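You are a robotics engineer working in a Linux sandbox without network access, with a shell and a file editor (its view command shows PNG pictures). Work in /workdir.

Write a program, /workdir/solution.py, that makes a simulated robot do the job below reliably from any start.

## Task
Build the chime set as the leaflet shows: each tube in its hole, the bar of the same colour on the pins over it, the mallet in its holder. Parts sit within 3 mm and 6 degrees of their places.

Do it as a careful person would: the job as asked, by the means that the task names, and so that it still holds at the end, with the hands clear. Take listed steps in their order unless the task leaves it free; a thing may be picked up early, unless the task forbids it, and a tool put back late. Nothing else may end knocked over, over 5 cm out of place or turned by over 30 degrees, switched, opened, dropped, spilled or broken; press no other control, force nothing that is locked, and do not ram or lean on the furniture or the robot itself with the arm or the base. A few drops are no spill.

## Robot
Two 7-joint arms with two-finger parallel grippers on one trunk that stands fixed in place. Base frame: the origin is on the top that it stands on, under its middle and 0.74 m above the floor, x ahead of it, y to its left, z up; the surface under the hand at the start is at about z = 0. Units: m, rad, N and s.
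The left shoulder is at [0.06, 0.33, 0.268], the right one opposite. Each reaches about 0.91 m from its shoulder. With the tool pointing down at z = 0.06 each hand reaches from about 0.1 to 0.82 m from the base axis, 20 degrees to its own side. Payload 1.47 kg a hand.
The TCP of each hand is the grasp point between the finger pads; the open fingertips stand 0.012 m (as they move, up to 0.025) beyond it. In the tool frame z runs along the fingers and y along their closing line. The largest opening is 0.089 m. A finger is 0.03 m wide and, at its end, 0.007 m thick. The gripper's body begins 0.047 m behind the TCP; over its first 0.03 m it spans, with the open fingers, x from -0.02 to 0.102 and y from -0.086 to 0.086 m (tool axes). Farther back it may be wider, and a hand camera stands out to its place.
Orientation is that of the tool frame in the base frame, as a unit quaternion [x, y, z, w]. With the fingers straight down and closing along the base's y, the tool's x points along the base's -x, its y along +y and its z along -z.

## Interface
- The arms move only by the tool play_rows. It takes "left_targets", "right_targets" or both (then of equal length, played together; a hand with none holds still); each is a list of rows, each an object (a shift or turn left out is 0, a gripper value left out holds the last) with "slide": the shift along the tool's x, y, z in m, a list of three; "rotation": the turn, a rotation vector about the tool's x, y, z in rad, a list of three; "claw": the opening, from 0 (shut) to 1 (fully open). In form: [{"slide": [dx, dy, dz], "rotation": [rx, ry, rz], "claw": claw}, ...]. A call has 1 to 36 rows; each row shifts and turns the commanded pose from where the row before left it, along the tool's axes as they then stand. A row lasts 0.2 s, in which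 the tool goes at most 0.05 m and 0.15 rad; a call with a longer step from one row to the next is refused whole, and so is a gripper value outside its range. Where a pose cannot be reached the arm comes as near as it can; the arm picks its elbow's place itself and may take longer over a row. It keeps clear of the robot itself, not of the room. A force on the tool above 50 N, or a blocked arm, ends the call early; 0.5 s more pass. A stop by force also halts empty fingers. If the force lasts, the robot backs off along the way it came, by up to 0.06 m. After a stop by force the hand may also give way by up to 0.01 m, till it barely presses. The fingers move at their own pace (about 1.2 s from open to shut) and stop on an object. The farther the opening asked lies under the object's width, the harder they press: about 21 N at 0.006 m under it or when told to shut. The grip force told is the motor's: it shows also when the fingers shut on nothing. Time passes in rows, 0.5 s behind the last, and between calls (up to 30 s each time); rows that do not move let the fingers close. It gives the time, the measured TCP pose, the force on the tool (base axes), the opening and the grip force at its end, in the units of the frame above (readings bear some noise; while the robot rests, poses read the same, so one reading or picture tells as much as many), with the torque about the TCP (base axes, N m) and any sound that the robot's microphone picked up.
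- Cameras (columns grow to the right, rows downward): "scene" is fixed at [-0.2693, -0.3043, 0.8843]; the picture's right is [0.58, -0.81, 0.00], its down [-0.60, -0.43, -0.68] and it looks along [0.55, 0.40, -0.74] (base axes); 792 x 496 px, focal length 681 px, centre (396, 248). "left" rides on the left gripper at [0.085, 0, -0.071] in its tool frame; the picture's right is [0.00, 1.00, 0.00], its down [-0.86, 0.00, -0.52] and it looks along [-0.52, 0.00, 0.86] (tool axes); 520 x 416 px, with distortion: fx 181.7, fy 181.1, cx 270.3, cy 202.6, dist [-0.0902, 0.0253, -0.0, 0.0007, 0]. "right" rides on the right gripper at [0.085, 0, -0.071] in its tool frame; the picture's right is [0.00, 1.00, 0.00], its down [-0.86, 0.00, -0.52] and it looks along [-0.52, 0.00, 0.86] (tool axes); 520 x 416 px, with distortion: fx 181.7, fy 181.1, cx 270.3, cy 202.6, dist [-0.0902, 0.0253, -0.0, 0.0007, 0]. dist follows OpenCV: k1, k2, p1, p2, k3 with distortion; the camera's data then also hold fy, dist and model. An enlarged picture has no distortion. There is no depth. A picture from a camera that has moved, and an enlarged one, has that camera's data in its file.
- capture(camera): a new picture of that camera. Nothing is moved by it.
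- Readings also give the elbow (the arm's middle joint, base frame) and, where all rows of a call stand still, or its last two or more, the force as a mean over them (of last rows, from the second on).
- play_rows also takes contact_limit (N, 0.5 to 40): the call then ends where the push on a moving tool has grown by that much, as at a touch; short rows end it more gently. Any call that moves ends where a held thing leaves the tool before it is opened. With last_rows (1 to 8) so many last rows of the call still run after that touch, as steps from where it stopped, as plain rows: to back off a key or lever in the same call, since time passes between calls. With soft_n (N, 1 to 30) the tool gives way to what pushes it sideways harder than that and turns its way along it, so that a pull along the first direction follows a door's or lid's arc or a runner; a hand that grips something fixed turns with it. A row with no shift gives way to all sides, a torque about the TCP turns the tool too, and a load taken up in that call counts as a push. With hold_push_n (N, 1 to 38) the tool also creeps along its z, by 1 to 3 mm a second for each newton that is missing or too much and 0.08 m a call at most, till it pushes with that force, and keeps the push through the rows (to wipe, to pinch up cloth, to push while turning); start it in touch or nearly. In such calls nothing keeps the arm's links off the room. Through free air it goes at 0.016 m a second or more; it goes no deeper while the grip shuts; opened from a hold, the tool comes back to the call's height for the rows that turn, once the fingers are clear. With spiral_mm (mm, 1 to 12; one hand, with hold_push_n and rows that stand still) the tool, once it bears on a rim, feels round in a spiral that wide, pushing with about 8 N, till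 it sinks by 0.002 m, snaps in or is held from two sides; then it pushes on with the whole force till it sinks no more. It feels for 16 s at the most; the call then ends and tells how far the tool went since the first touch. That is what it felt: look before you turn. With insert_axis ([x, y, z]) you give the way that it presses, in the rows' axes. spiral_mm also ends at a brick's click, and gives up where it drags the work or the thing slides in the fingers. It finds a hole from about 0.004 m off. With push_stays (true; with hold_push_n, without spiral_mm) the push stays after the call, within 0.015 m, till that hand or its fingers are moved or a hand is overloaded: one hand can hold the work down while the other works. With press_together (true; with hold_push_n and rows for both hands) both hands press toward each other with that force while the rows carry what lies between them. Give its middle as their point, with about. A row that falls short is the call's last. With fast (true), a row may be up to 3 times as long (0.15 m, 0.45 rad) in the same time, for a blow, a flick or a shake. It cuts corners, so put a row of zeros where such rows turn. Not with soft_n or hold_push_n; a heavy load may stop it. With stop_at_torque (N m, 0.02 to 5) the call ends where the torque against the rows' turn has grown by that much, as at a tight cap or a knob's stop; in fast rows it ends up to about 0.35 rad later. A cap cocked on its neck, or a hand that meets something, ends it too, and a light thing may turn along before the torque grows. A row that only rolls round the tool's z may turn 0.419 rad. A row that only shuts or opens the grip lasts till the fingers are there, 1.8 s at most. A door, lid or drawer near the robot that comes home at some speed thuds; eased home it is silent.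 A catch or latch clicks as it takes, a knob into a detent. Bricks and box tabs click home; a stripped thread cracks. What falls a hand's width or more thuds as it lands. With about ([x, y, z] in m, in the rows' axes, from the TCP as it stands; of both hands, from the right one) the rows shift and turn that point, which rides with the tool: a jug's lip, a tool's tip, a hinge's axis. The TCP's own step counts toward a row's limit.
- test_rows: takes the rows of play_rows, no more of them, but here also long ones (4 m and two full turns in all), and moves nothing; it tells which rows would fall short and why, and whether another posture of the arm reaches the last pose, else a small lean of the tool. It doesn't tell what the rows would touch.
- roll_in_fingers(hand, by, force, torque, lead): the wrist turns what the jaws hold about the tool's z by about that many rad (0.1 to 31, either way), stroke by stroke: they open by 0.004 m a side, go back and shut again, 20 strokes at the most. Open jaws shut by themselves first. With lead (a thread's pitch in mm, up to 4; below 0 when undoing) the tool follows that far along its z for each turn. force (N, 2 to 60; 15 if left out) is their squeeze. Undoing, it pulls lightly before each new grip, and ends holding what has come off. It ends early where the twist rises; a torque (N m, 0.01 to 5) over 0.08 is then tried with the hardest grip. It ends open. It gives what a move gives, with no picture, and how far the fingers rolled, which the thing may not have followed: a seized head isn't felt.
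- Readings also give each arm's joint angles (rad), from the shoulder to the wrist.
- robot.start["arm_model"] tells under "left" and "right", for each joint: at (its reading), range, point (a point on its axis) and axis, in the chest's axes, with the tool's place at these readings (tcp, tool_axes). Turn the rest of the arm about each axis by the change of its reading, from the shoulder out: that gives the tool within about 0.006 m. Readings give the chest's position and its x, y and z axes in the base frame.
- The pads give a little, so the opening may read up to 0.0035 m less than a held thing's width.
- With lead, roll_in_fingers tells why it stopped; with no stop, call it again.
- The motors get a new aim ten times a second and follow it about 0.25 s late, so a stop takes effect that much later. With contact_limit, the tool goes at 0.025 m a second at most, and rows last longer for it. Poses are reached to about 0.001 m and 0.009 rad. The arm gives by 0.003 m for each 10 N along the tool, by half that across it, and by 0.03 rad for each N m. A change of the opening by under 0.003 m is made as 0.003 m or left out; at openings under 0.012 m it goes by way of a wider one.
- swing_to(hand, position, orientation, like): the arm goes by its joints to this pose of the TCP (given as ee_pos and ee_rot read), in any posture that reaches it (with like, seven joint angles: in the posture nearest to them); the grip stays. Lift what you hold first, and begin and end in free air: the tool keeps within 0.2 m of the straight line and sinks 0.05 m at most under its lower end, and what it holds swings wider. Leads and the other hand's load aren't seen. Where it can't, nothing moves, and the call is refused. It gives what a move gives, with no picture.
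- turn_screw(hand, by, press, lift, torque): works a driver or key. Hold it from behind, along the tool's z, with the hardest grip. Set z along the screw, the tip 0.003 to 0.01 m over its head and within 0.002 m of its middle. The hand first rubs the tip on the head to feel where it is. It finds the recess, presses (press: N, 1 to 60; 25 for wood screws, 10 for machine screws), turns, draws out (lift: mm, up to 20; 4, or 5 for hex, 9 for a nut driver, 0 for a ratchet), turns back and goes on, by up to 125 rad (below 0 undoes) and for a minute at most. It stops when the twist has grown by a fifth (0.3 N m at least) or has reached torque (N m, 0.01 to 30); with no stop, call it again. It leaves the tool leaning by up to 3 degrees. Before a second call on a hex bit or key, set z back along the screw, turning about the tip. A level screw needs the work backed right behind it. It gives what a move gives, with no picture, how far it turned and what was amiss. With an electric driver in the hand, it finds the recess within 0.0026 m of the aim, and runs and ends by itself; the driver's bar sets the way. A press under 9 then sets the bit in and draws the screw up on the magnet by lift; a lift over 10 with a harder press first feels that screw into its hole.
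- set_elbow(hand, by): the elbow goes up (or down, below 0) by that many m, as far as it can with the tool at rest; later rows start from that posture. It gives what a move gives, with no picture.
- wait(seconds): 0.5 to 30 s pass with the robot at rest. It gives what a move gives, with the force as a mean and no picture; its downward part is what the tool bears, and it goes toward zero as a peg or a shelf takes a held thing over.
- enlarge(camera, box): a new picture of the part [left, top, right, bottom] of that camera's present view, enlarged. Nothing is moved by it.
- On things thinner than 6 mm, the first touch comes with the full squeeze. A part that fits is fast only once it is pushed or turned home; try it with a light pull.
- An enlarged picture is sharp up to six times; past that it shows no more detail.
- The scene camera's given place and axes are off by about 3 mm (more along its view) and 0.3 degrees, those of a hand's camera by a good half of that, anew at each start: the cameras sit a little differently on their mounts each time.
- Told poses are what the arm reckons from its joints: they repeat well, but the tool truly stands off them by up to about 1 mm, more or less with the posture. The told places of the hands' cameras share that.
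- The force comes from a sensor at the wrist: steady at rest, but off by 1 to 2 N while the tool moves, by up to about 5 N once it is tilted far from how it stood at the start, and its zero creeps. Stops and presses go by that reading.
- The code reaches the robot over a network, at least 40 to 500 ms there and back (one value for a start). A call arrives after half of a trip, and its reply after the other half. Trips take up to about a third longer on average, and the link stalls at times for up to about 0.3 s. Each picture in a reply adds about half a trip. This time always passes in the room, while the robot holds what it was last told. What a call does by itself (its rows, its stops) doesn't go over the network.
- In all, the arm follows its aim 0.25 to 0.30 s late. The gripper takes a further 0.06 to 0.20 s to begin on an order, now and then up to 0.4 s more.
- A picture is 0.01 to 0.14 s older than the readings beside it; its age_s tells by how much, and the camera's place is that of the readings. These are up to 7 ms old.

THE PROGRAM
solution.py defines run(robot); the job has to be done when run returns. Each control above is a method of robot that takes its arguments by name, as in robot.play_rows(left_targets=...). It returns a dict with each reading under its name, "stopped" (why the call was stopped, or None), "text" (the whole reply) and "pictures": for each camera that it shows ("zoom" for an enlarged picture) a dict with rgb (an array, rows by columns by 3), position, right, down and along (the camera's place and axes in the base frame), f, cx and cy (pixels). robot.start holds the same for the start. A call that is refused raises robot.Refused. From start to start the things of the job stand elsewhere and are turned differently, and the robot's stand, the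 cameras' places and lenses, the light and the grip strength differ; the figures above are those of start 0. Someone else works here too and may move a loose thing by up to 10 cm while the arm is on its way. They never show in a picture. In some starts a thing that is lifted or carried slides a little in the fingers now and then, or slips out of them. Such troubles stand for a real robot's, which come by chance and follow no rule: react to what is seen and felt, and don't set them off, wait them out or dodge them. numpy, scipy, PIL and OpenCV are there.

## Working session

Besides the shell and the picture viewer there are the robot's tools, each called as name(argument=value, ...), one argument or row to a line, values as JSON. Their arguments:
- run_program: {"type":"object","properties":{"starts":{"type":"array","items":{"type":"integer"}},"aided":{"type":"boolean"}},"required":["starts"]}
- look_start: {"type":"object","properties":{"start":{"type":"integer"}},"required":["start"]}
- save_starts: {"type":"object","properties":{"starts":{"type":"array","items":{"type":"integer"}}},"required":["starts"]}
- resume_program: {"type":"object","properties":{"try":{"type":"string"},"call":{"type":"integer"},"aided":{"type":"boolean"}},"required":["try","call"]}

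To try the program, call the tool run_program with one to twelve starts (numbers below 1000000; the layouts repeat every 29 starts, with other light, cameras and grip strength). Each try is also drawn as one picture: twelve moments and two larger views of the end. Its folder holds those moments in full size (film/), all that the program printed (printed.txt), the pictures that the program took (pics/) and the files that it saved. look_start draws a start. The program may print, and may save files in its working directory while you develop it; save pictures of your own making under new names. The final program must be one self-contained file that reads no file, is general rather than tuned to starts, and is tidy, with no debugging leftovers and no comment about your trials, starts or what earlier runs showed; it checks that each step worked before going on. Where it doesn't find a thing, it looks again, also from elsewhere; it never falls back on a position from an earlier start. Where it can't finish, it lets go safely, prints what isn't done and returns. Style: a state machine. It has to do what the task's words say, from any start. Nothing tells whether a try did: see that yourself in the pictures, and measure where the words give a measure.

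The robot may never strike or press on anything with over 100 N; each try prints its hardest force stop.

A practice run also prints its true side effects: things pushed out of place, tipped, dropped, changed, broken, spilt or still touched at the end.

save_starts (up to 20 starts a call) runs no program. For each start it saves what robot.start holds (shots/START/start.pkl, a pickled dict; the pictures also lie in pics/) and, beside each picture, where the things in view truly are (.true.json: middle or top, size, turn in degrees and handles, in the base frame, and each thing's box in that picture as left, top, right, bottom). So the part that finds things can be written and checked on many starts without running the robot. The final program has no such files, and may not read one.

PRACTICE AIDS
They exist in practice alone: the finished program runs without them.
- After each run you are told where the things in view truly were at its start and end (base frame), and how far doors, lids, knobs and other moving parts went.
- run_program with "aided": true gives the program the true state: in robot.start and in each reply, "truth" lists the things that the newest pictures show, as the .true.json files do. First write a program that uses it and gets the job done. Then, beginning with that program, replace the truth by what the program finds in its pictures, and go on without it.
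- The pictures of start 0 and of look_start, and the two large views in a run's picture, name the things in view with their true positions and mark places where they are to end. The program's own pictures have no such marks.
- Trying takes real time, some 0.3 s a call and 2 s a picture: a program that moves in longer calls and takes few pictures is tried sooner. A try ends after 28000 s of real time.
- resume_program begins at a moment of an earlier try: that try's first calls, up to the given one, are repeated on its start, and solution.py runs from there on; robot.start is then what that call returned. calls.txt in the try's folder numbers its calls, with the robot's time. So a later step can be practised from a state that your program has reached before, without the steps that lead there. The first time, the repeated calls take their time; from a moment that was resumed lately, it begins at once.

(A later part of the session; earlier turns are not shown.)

View /tmp/all257.png

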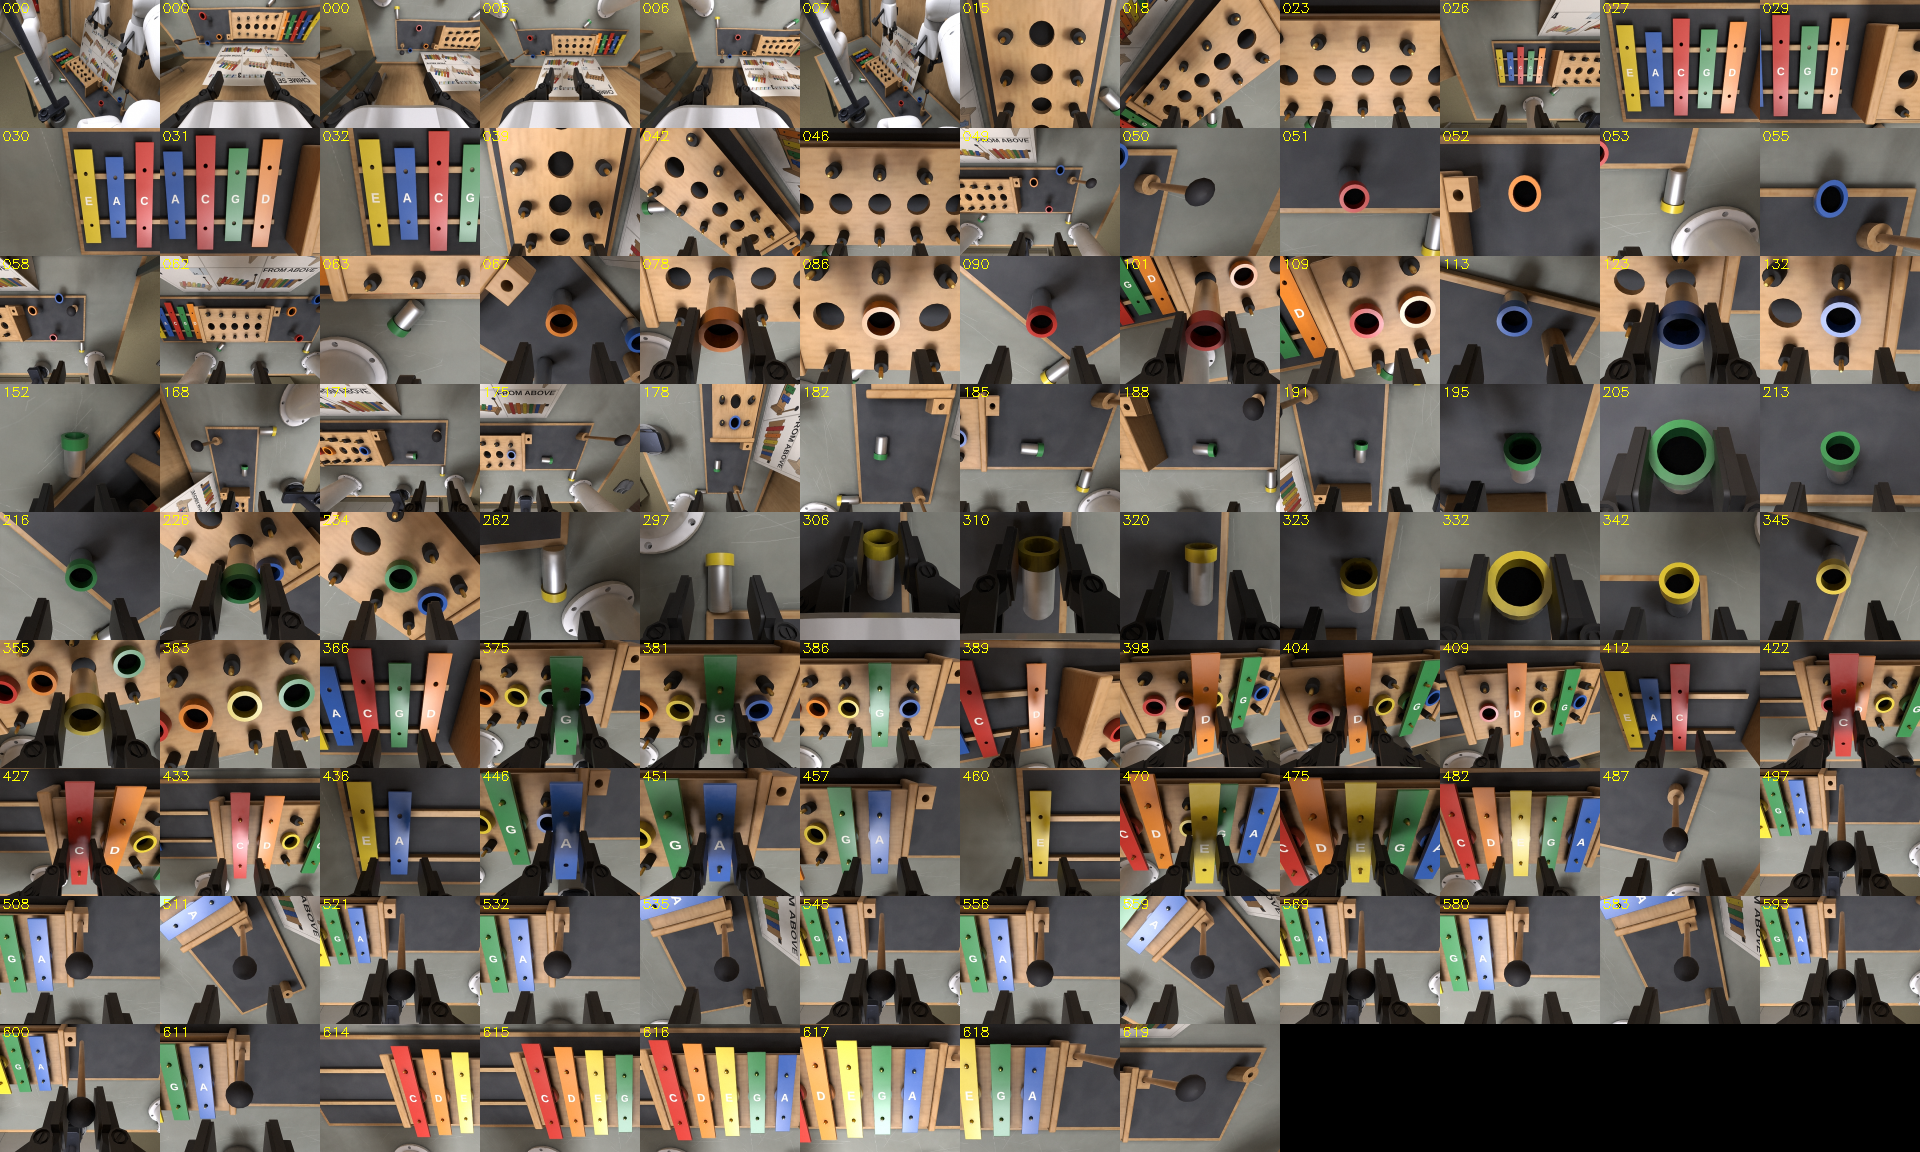

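View /tmp/all260.png

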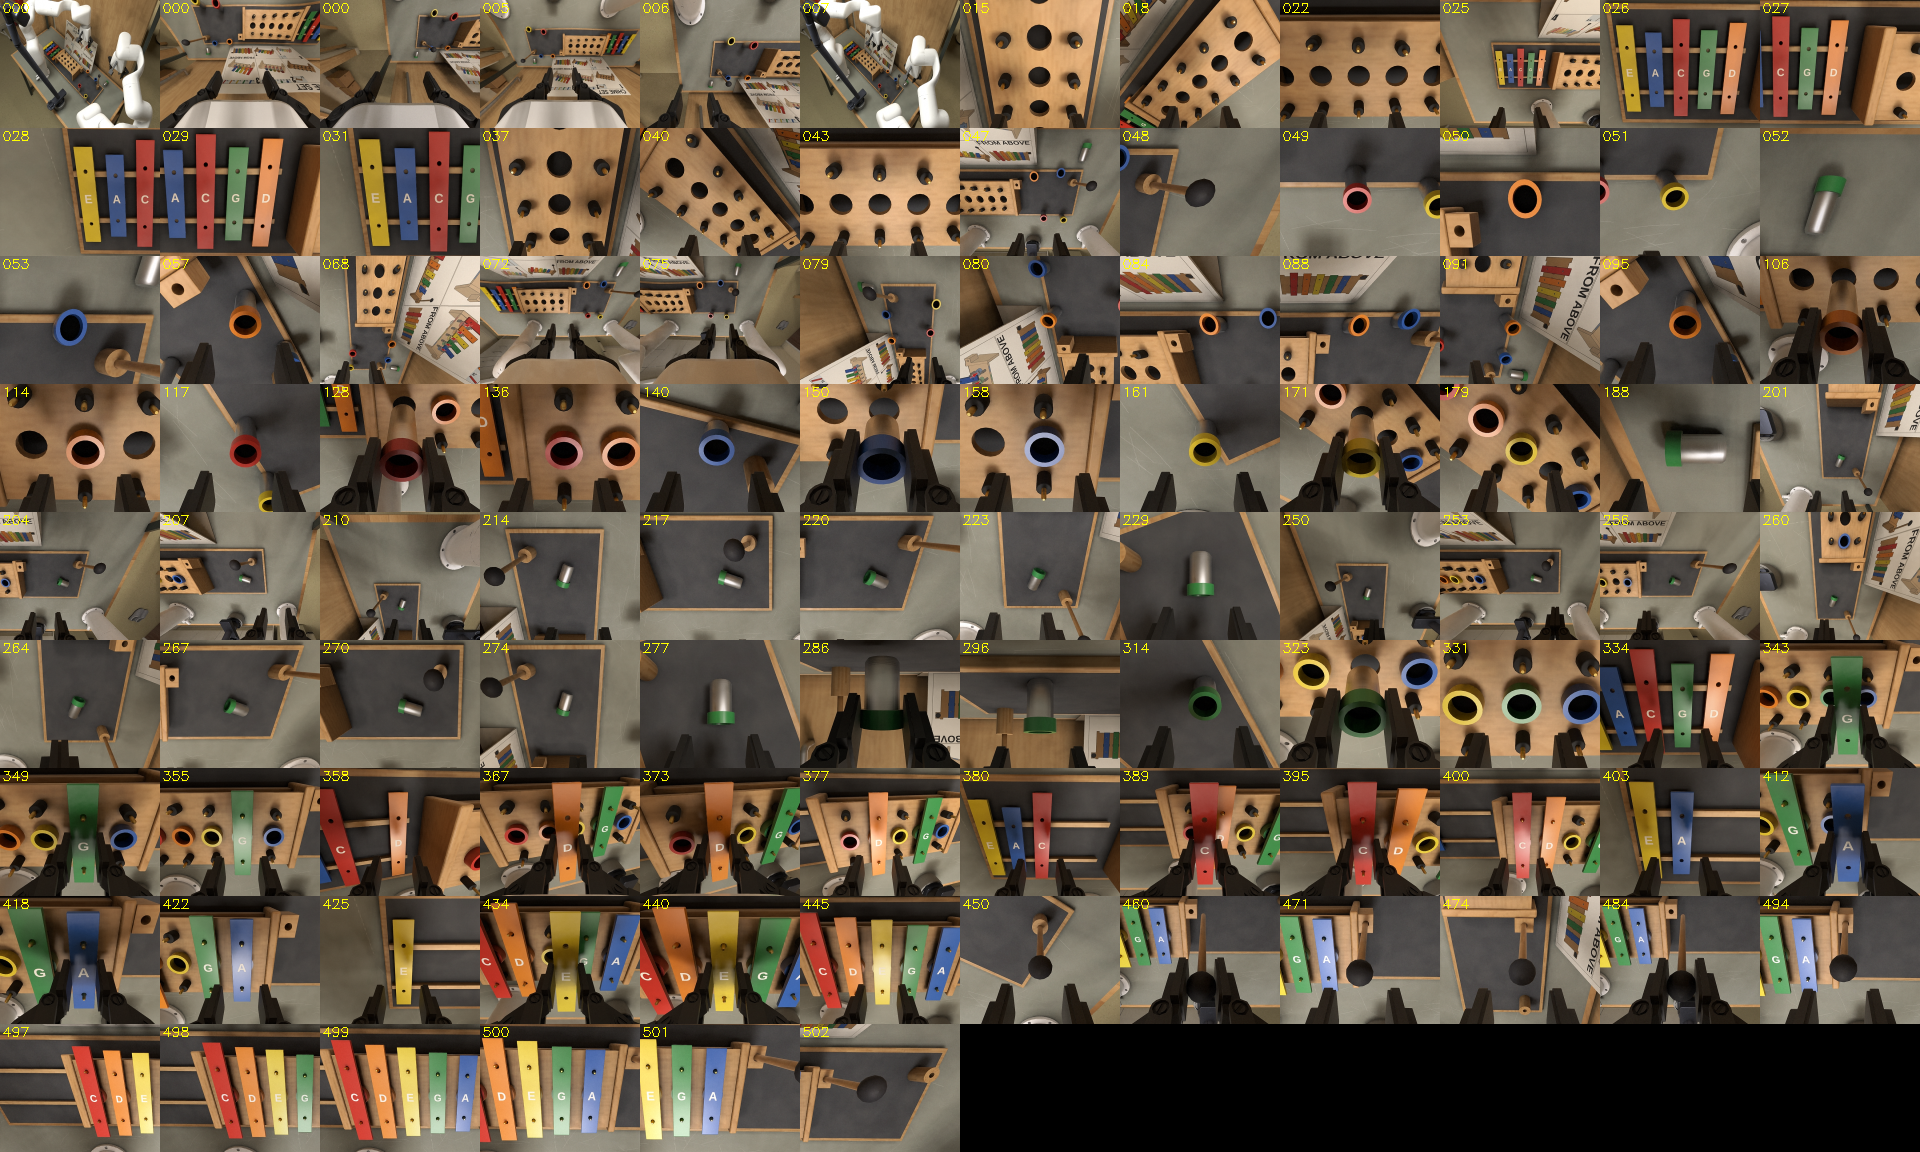

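View /tmp/all254.png

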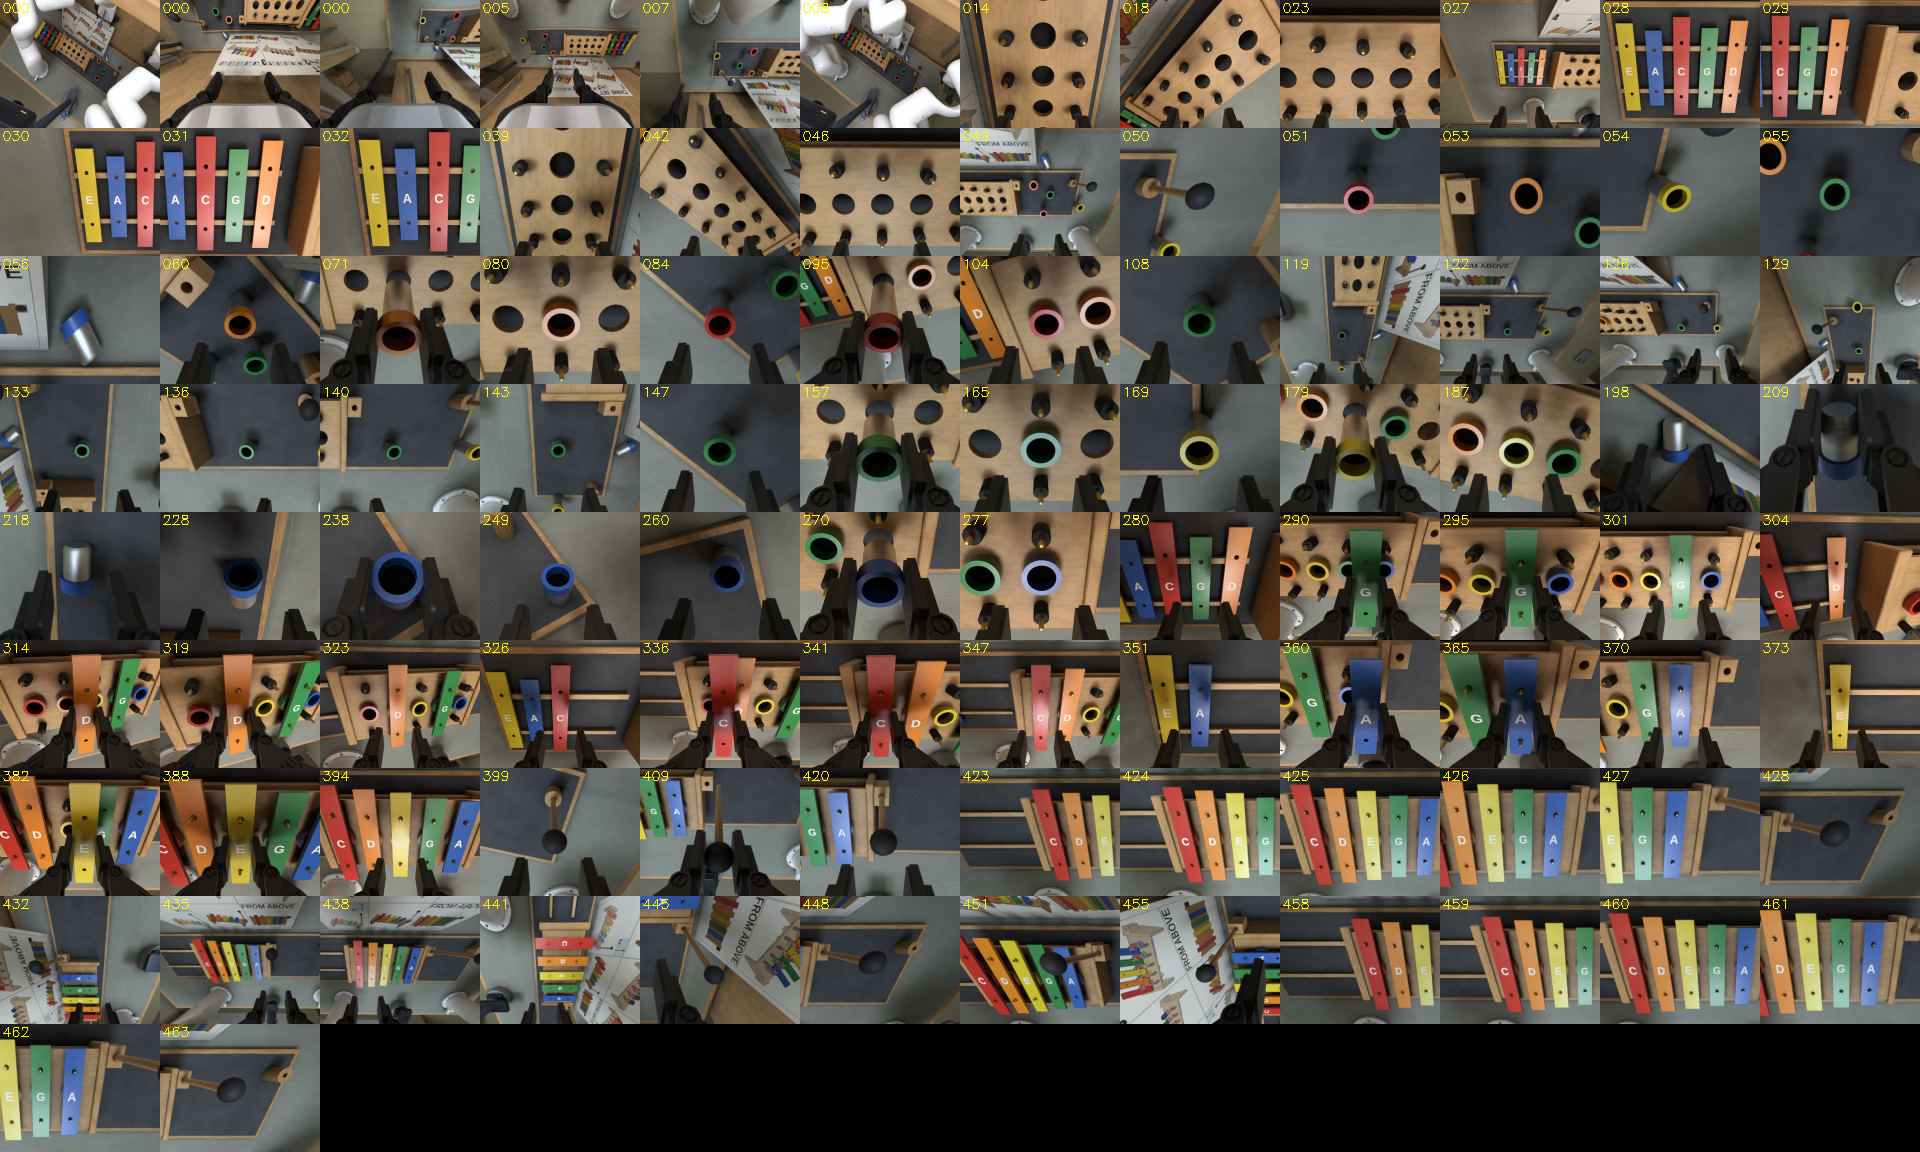

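View /tmp/all259.png

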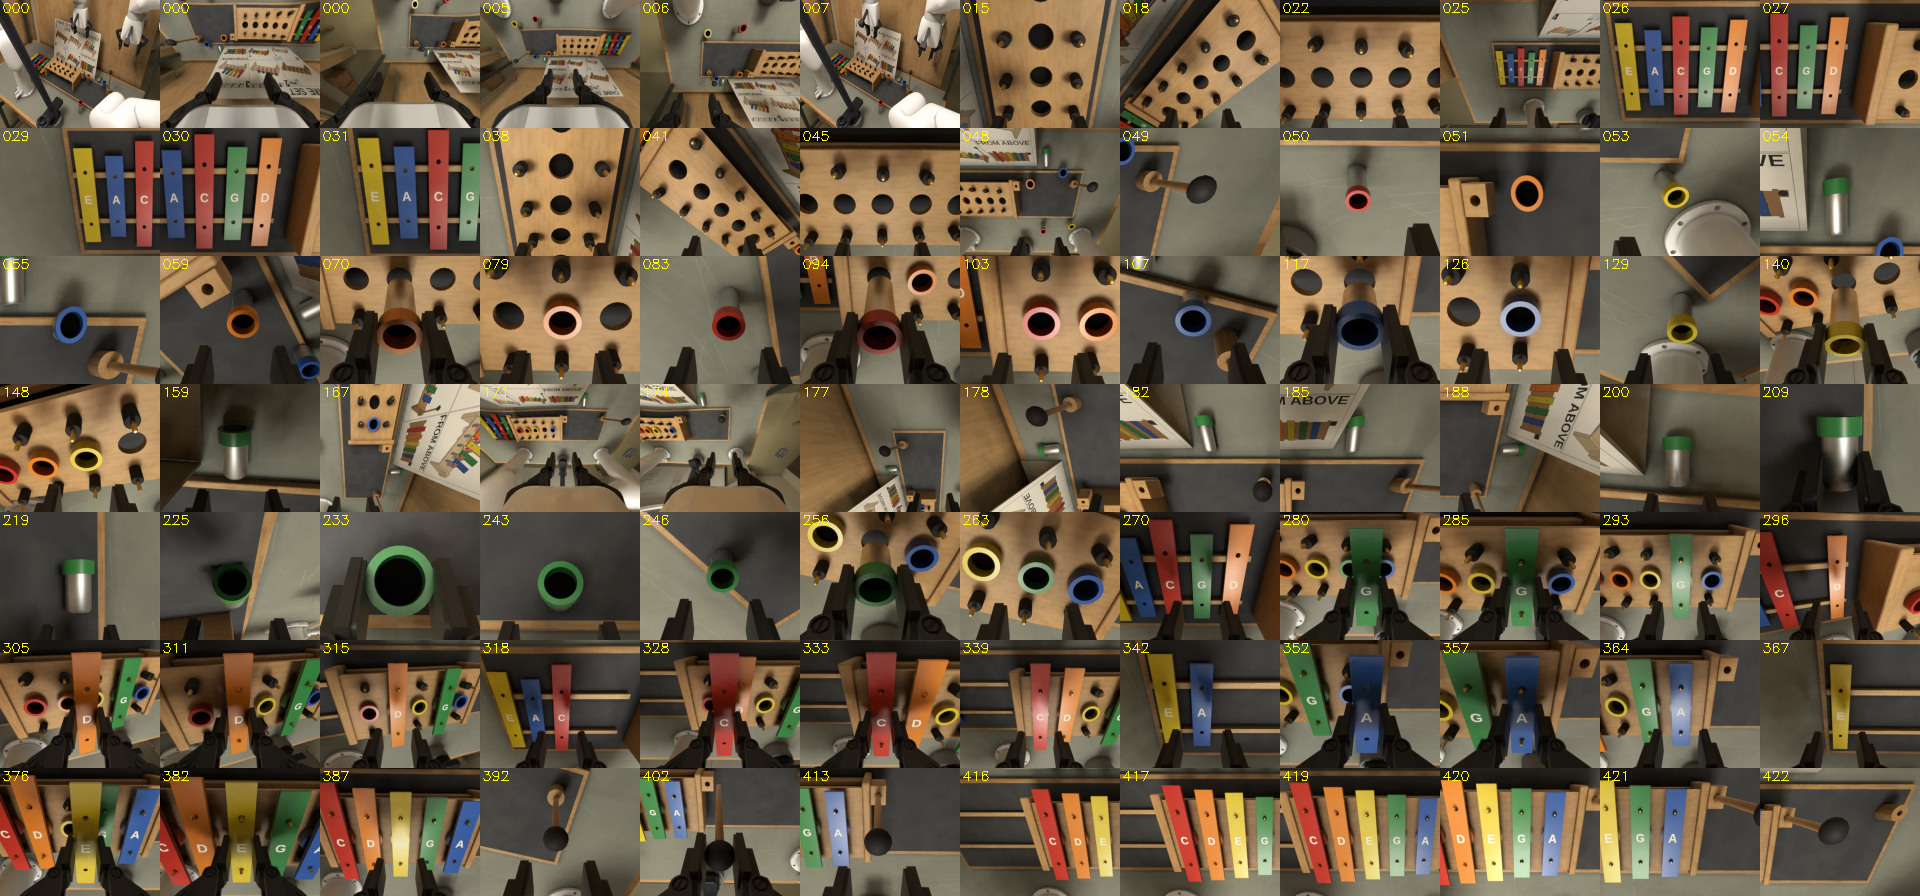

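View /tmp/all252.png

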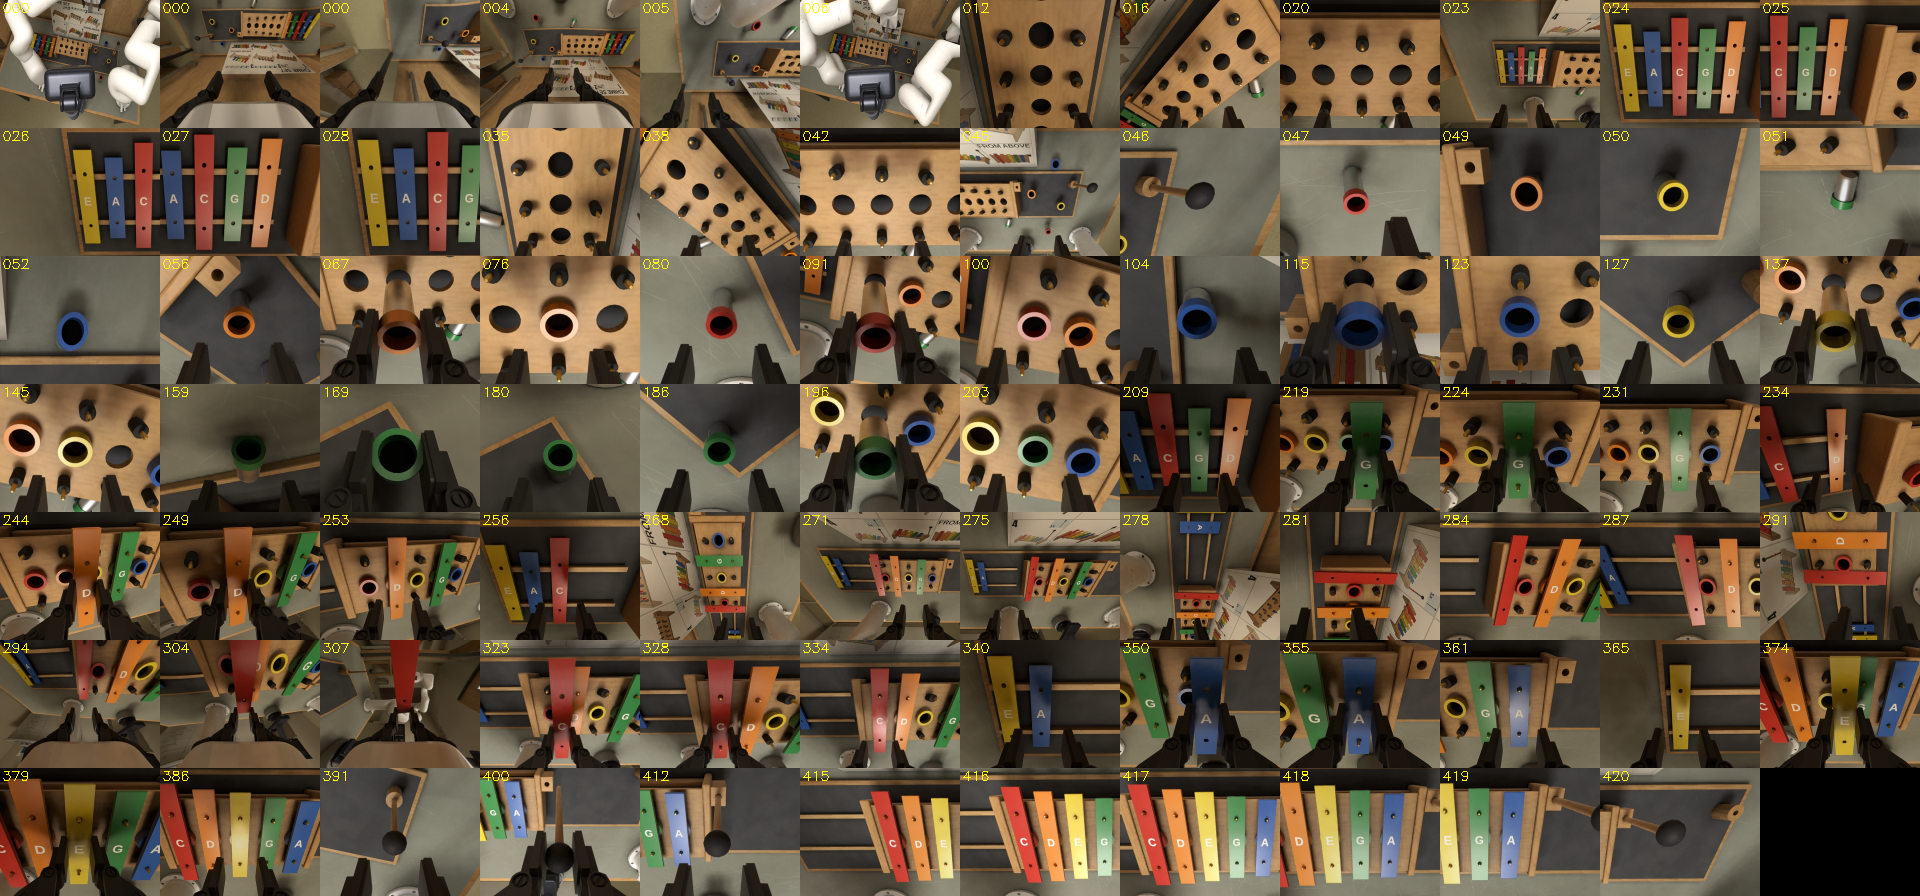

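View /tmp/all256.png

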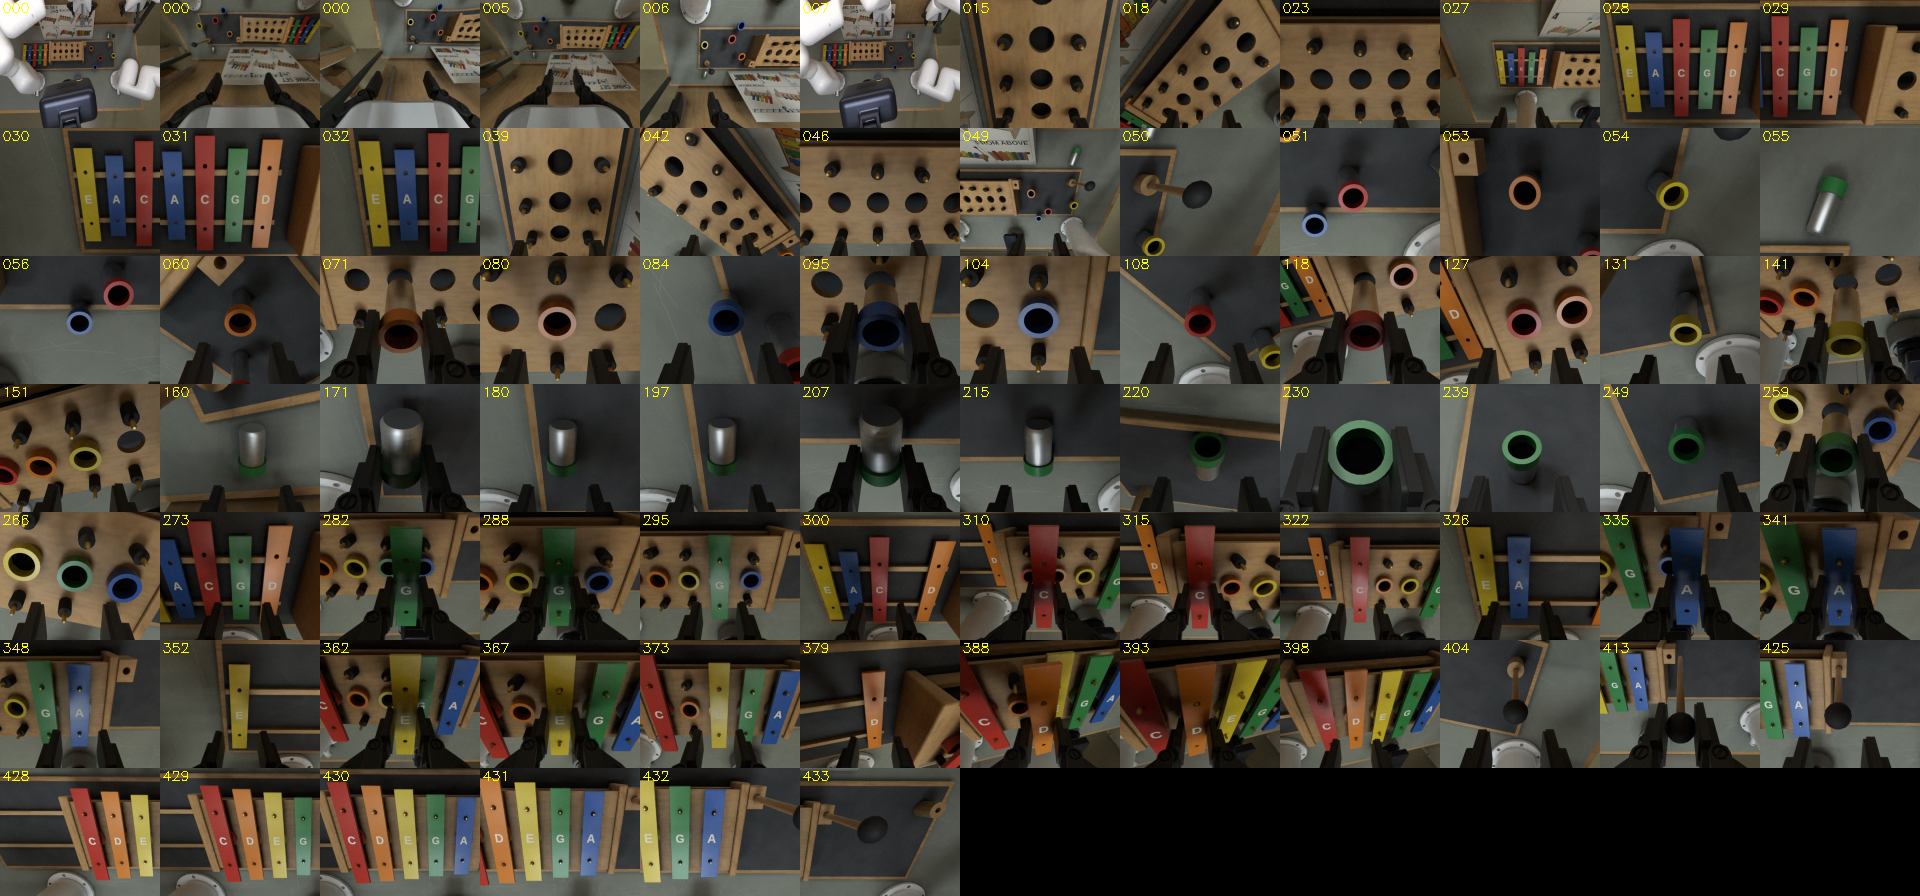

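View /tmp/all253.png

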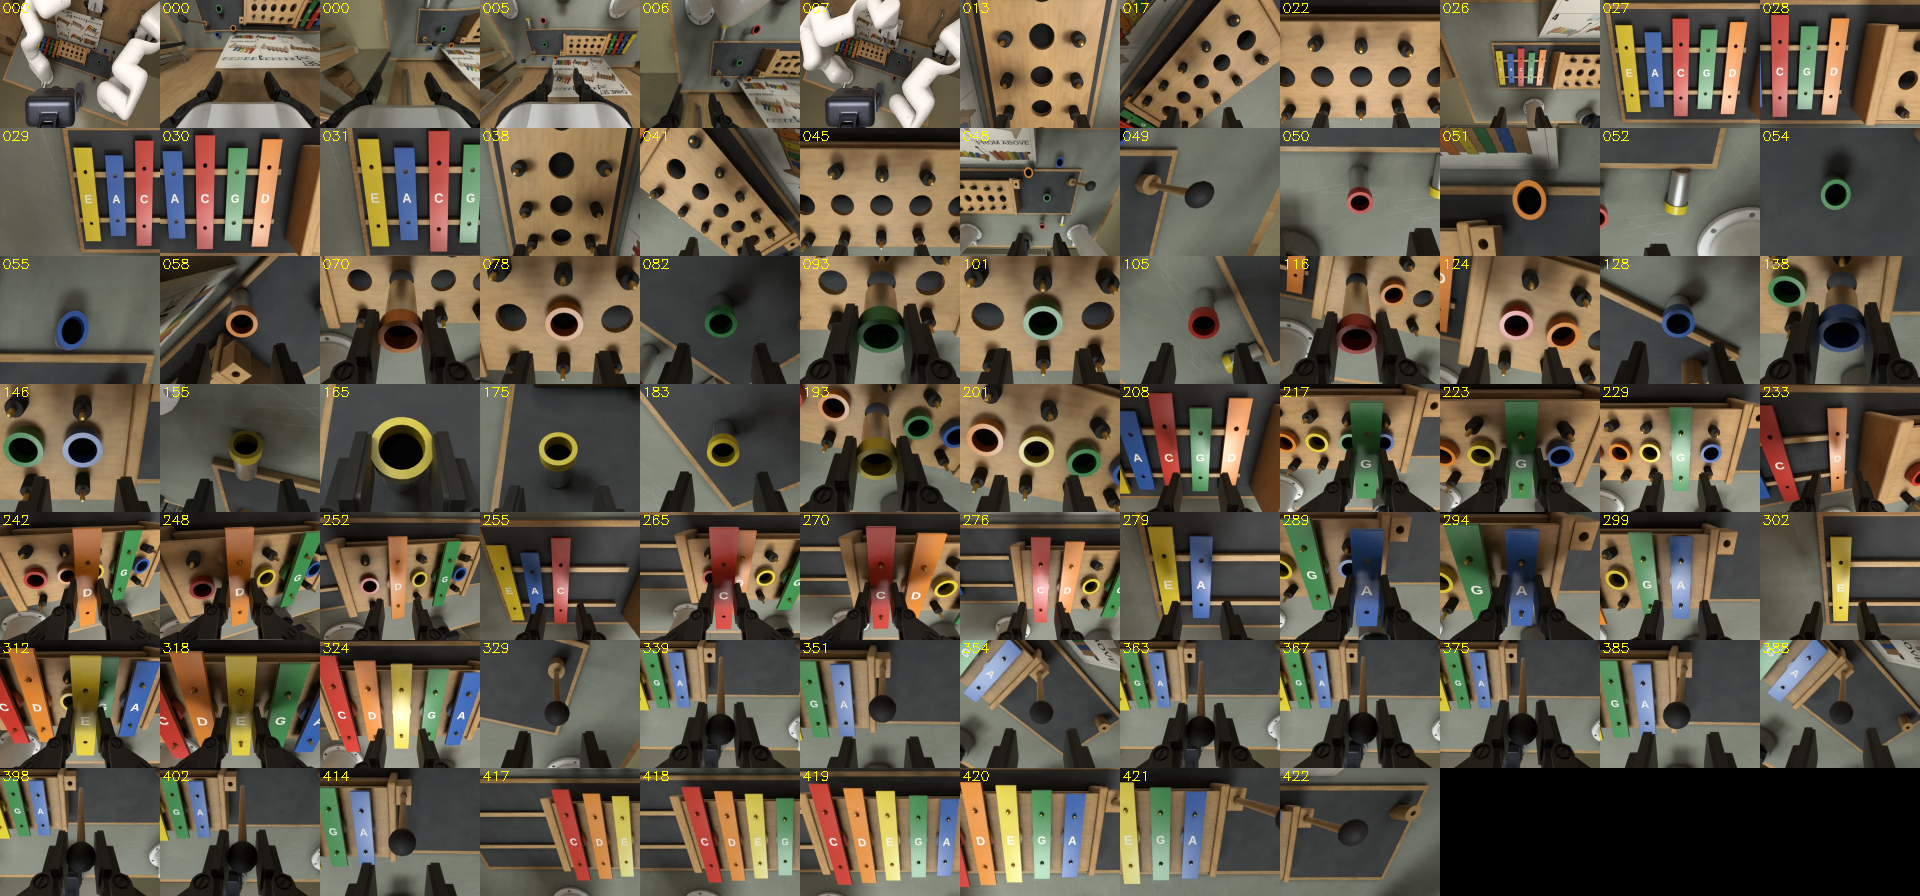

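View /tmp/all255.png

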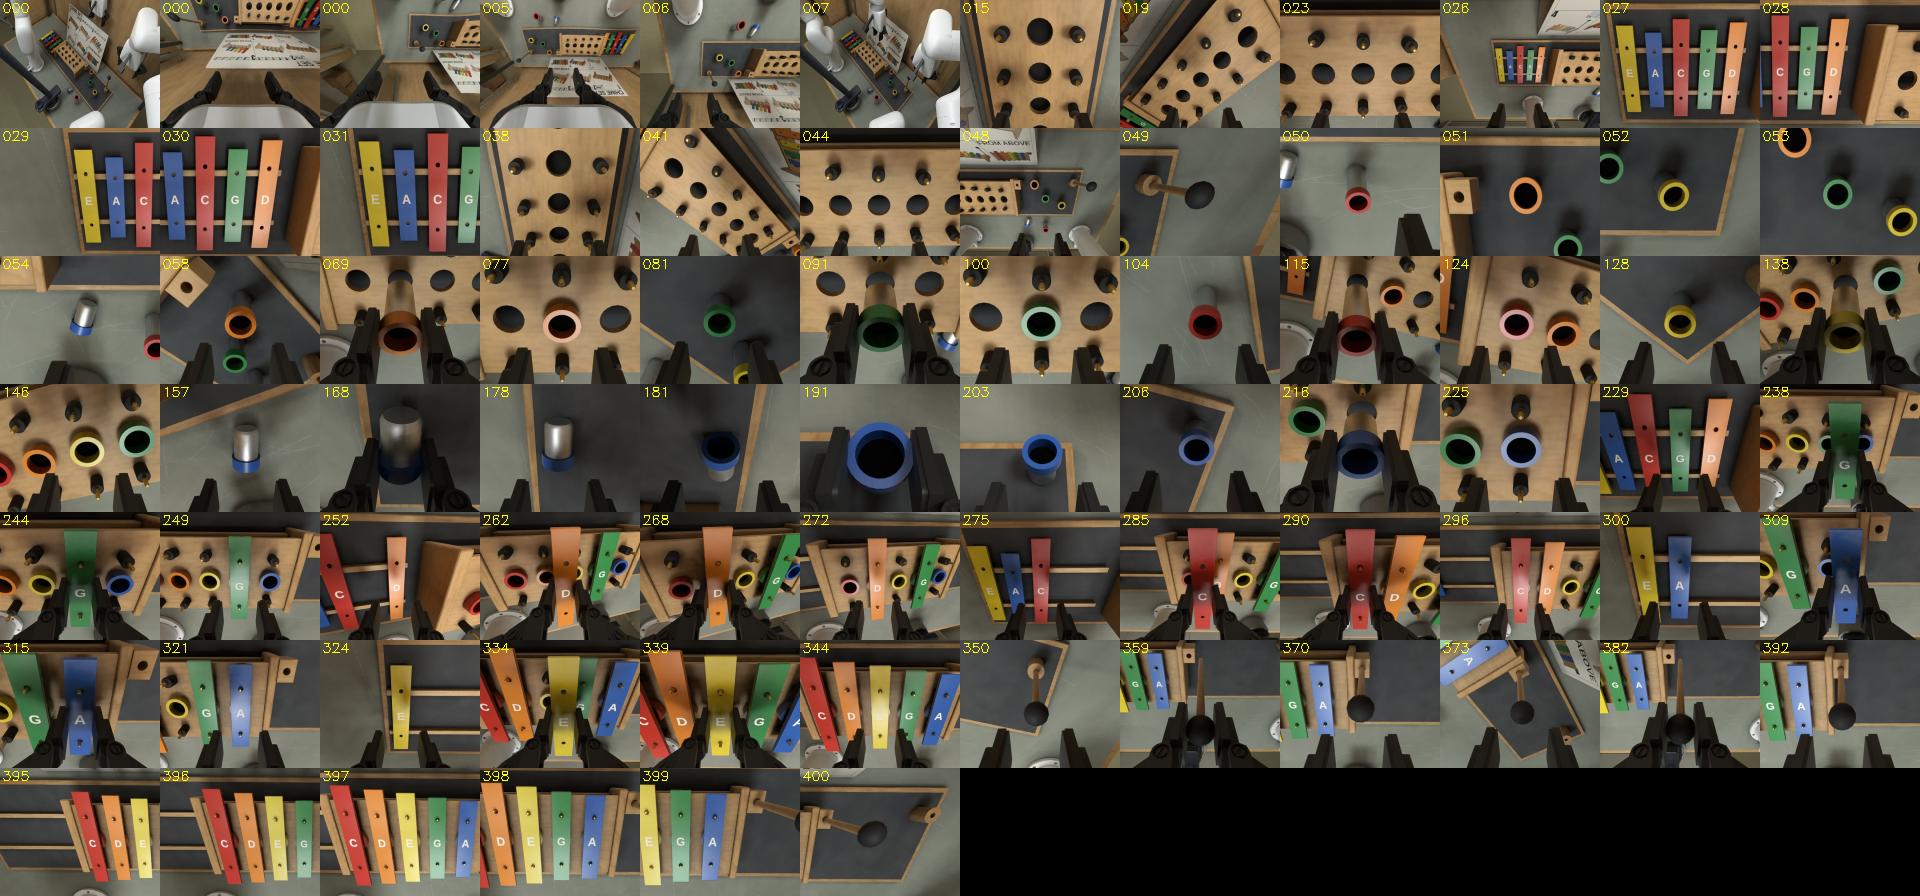

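```bash
cd /tmp; python3 - <<'E'
import cv2, numpy as np
for a,b in ((250,251),(258,261)):
    im=np.vstack([cv2.imread(f'/tmp/all{a}.png'),np.full((10,1920,3),255,np.uint8),cv2.imread(f'/tmp/all{b}.png')])
    cv2.imwrite(f'/tmp/pair{a}.png',im)
E
cd /workdir; md5sum solution.py runs/040_start2*/solution.py | awk '{print $1}' | sort | uniq -c; cat runs/040_start2*/printed.txt | sort | uniq -c
```

```text
     13 ec5b9b80f42f596b9cbeeaf38623e12c
     12 The chime set is built.
```

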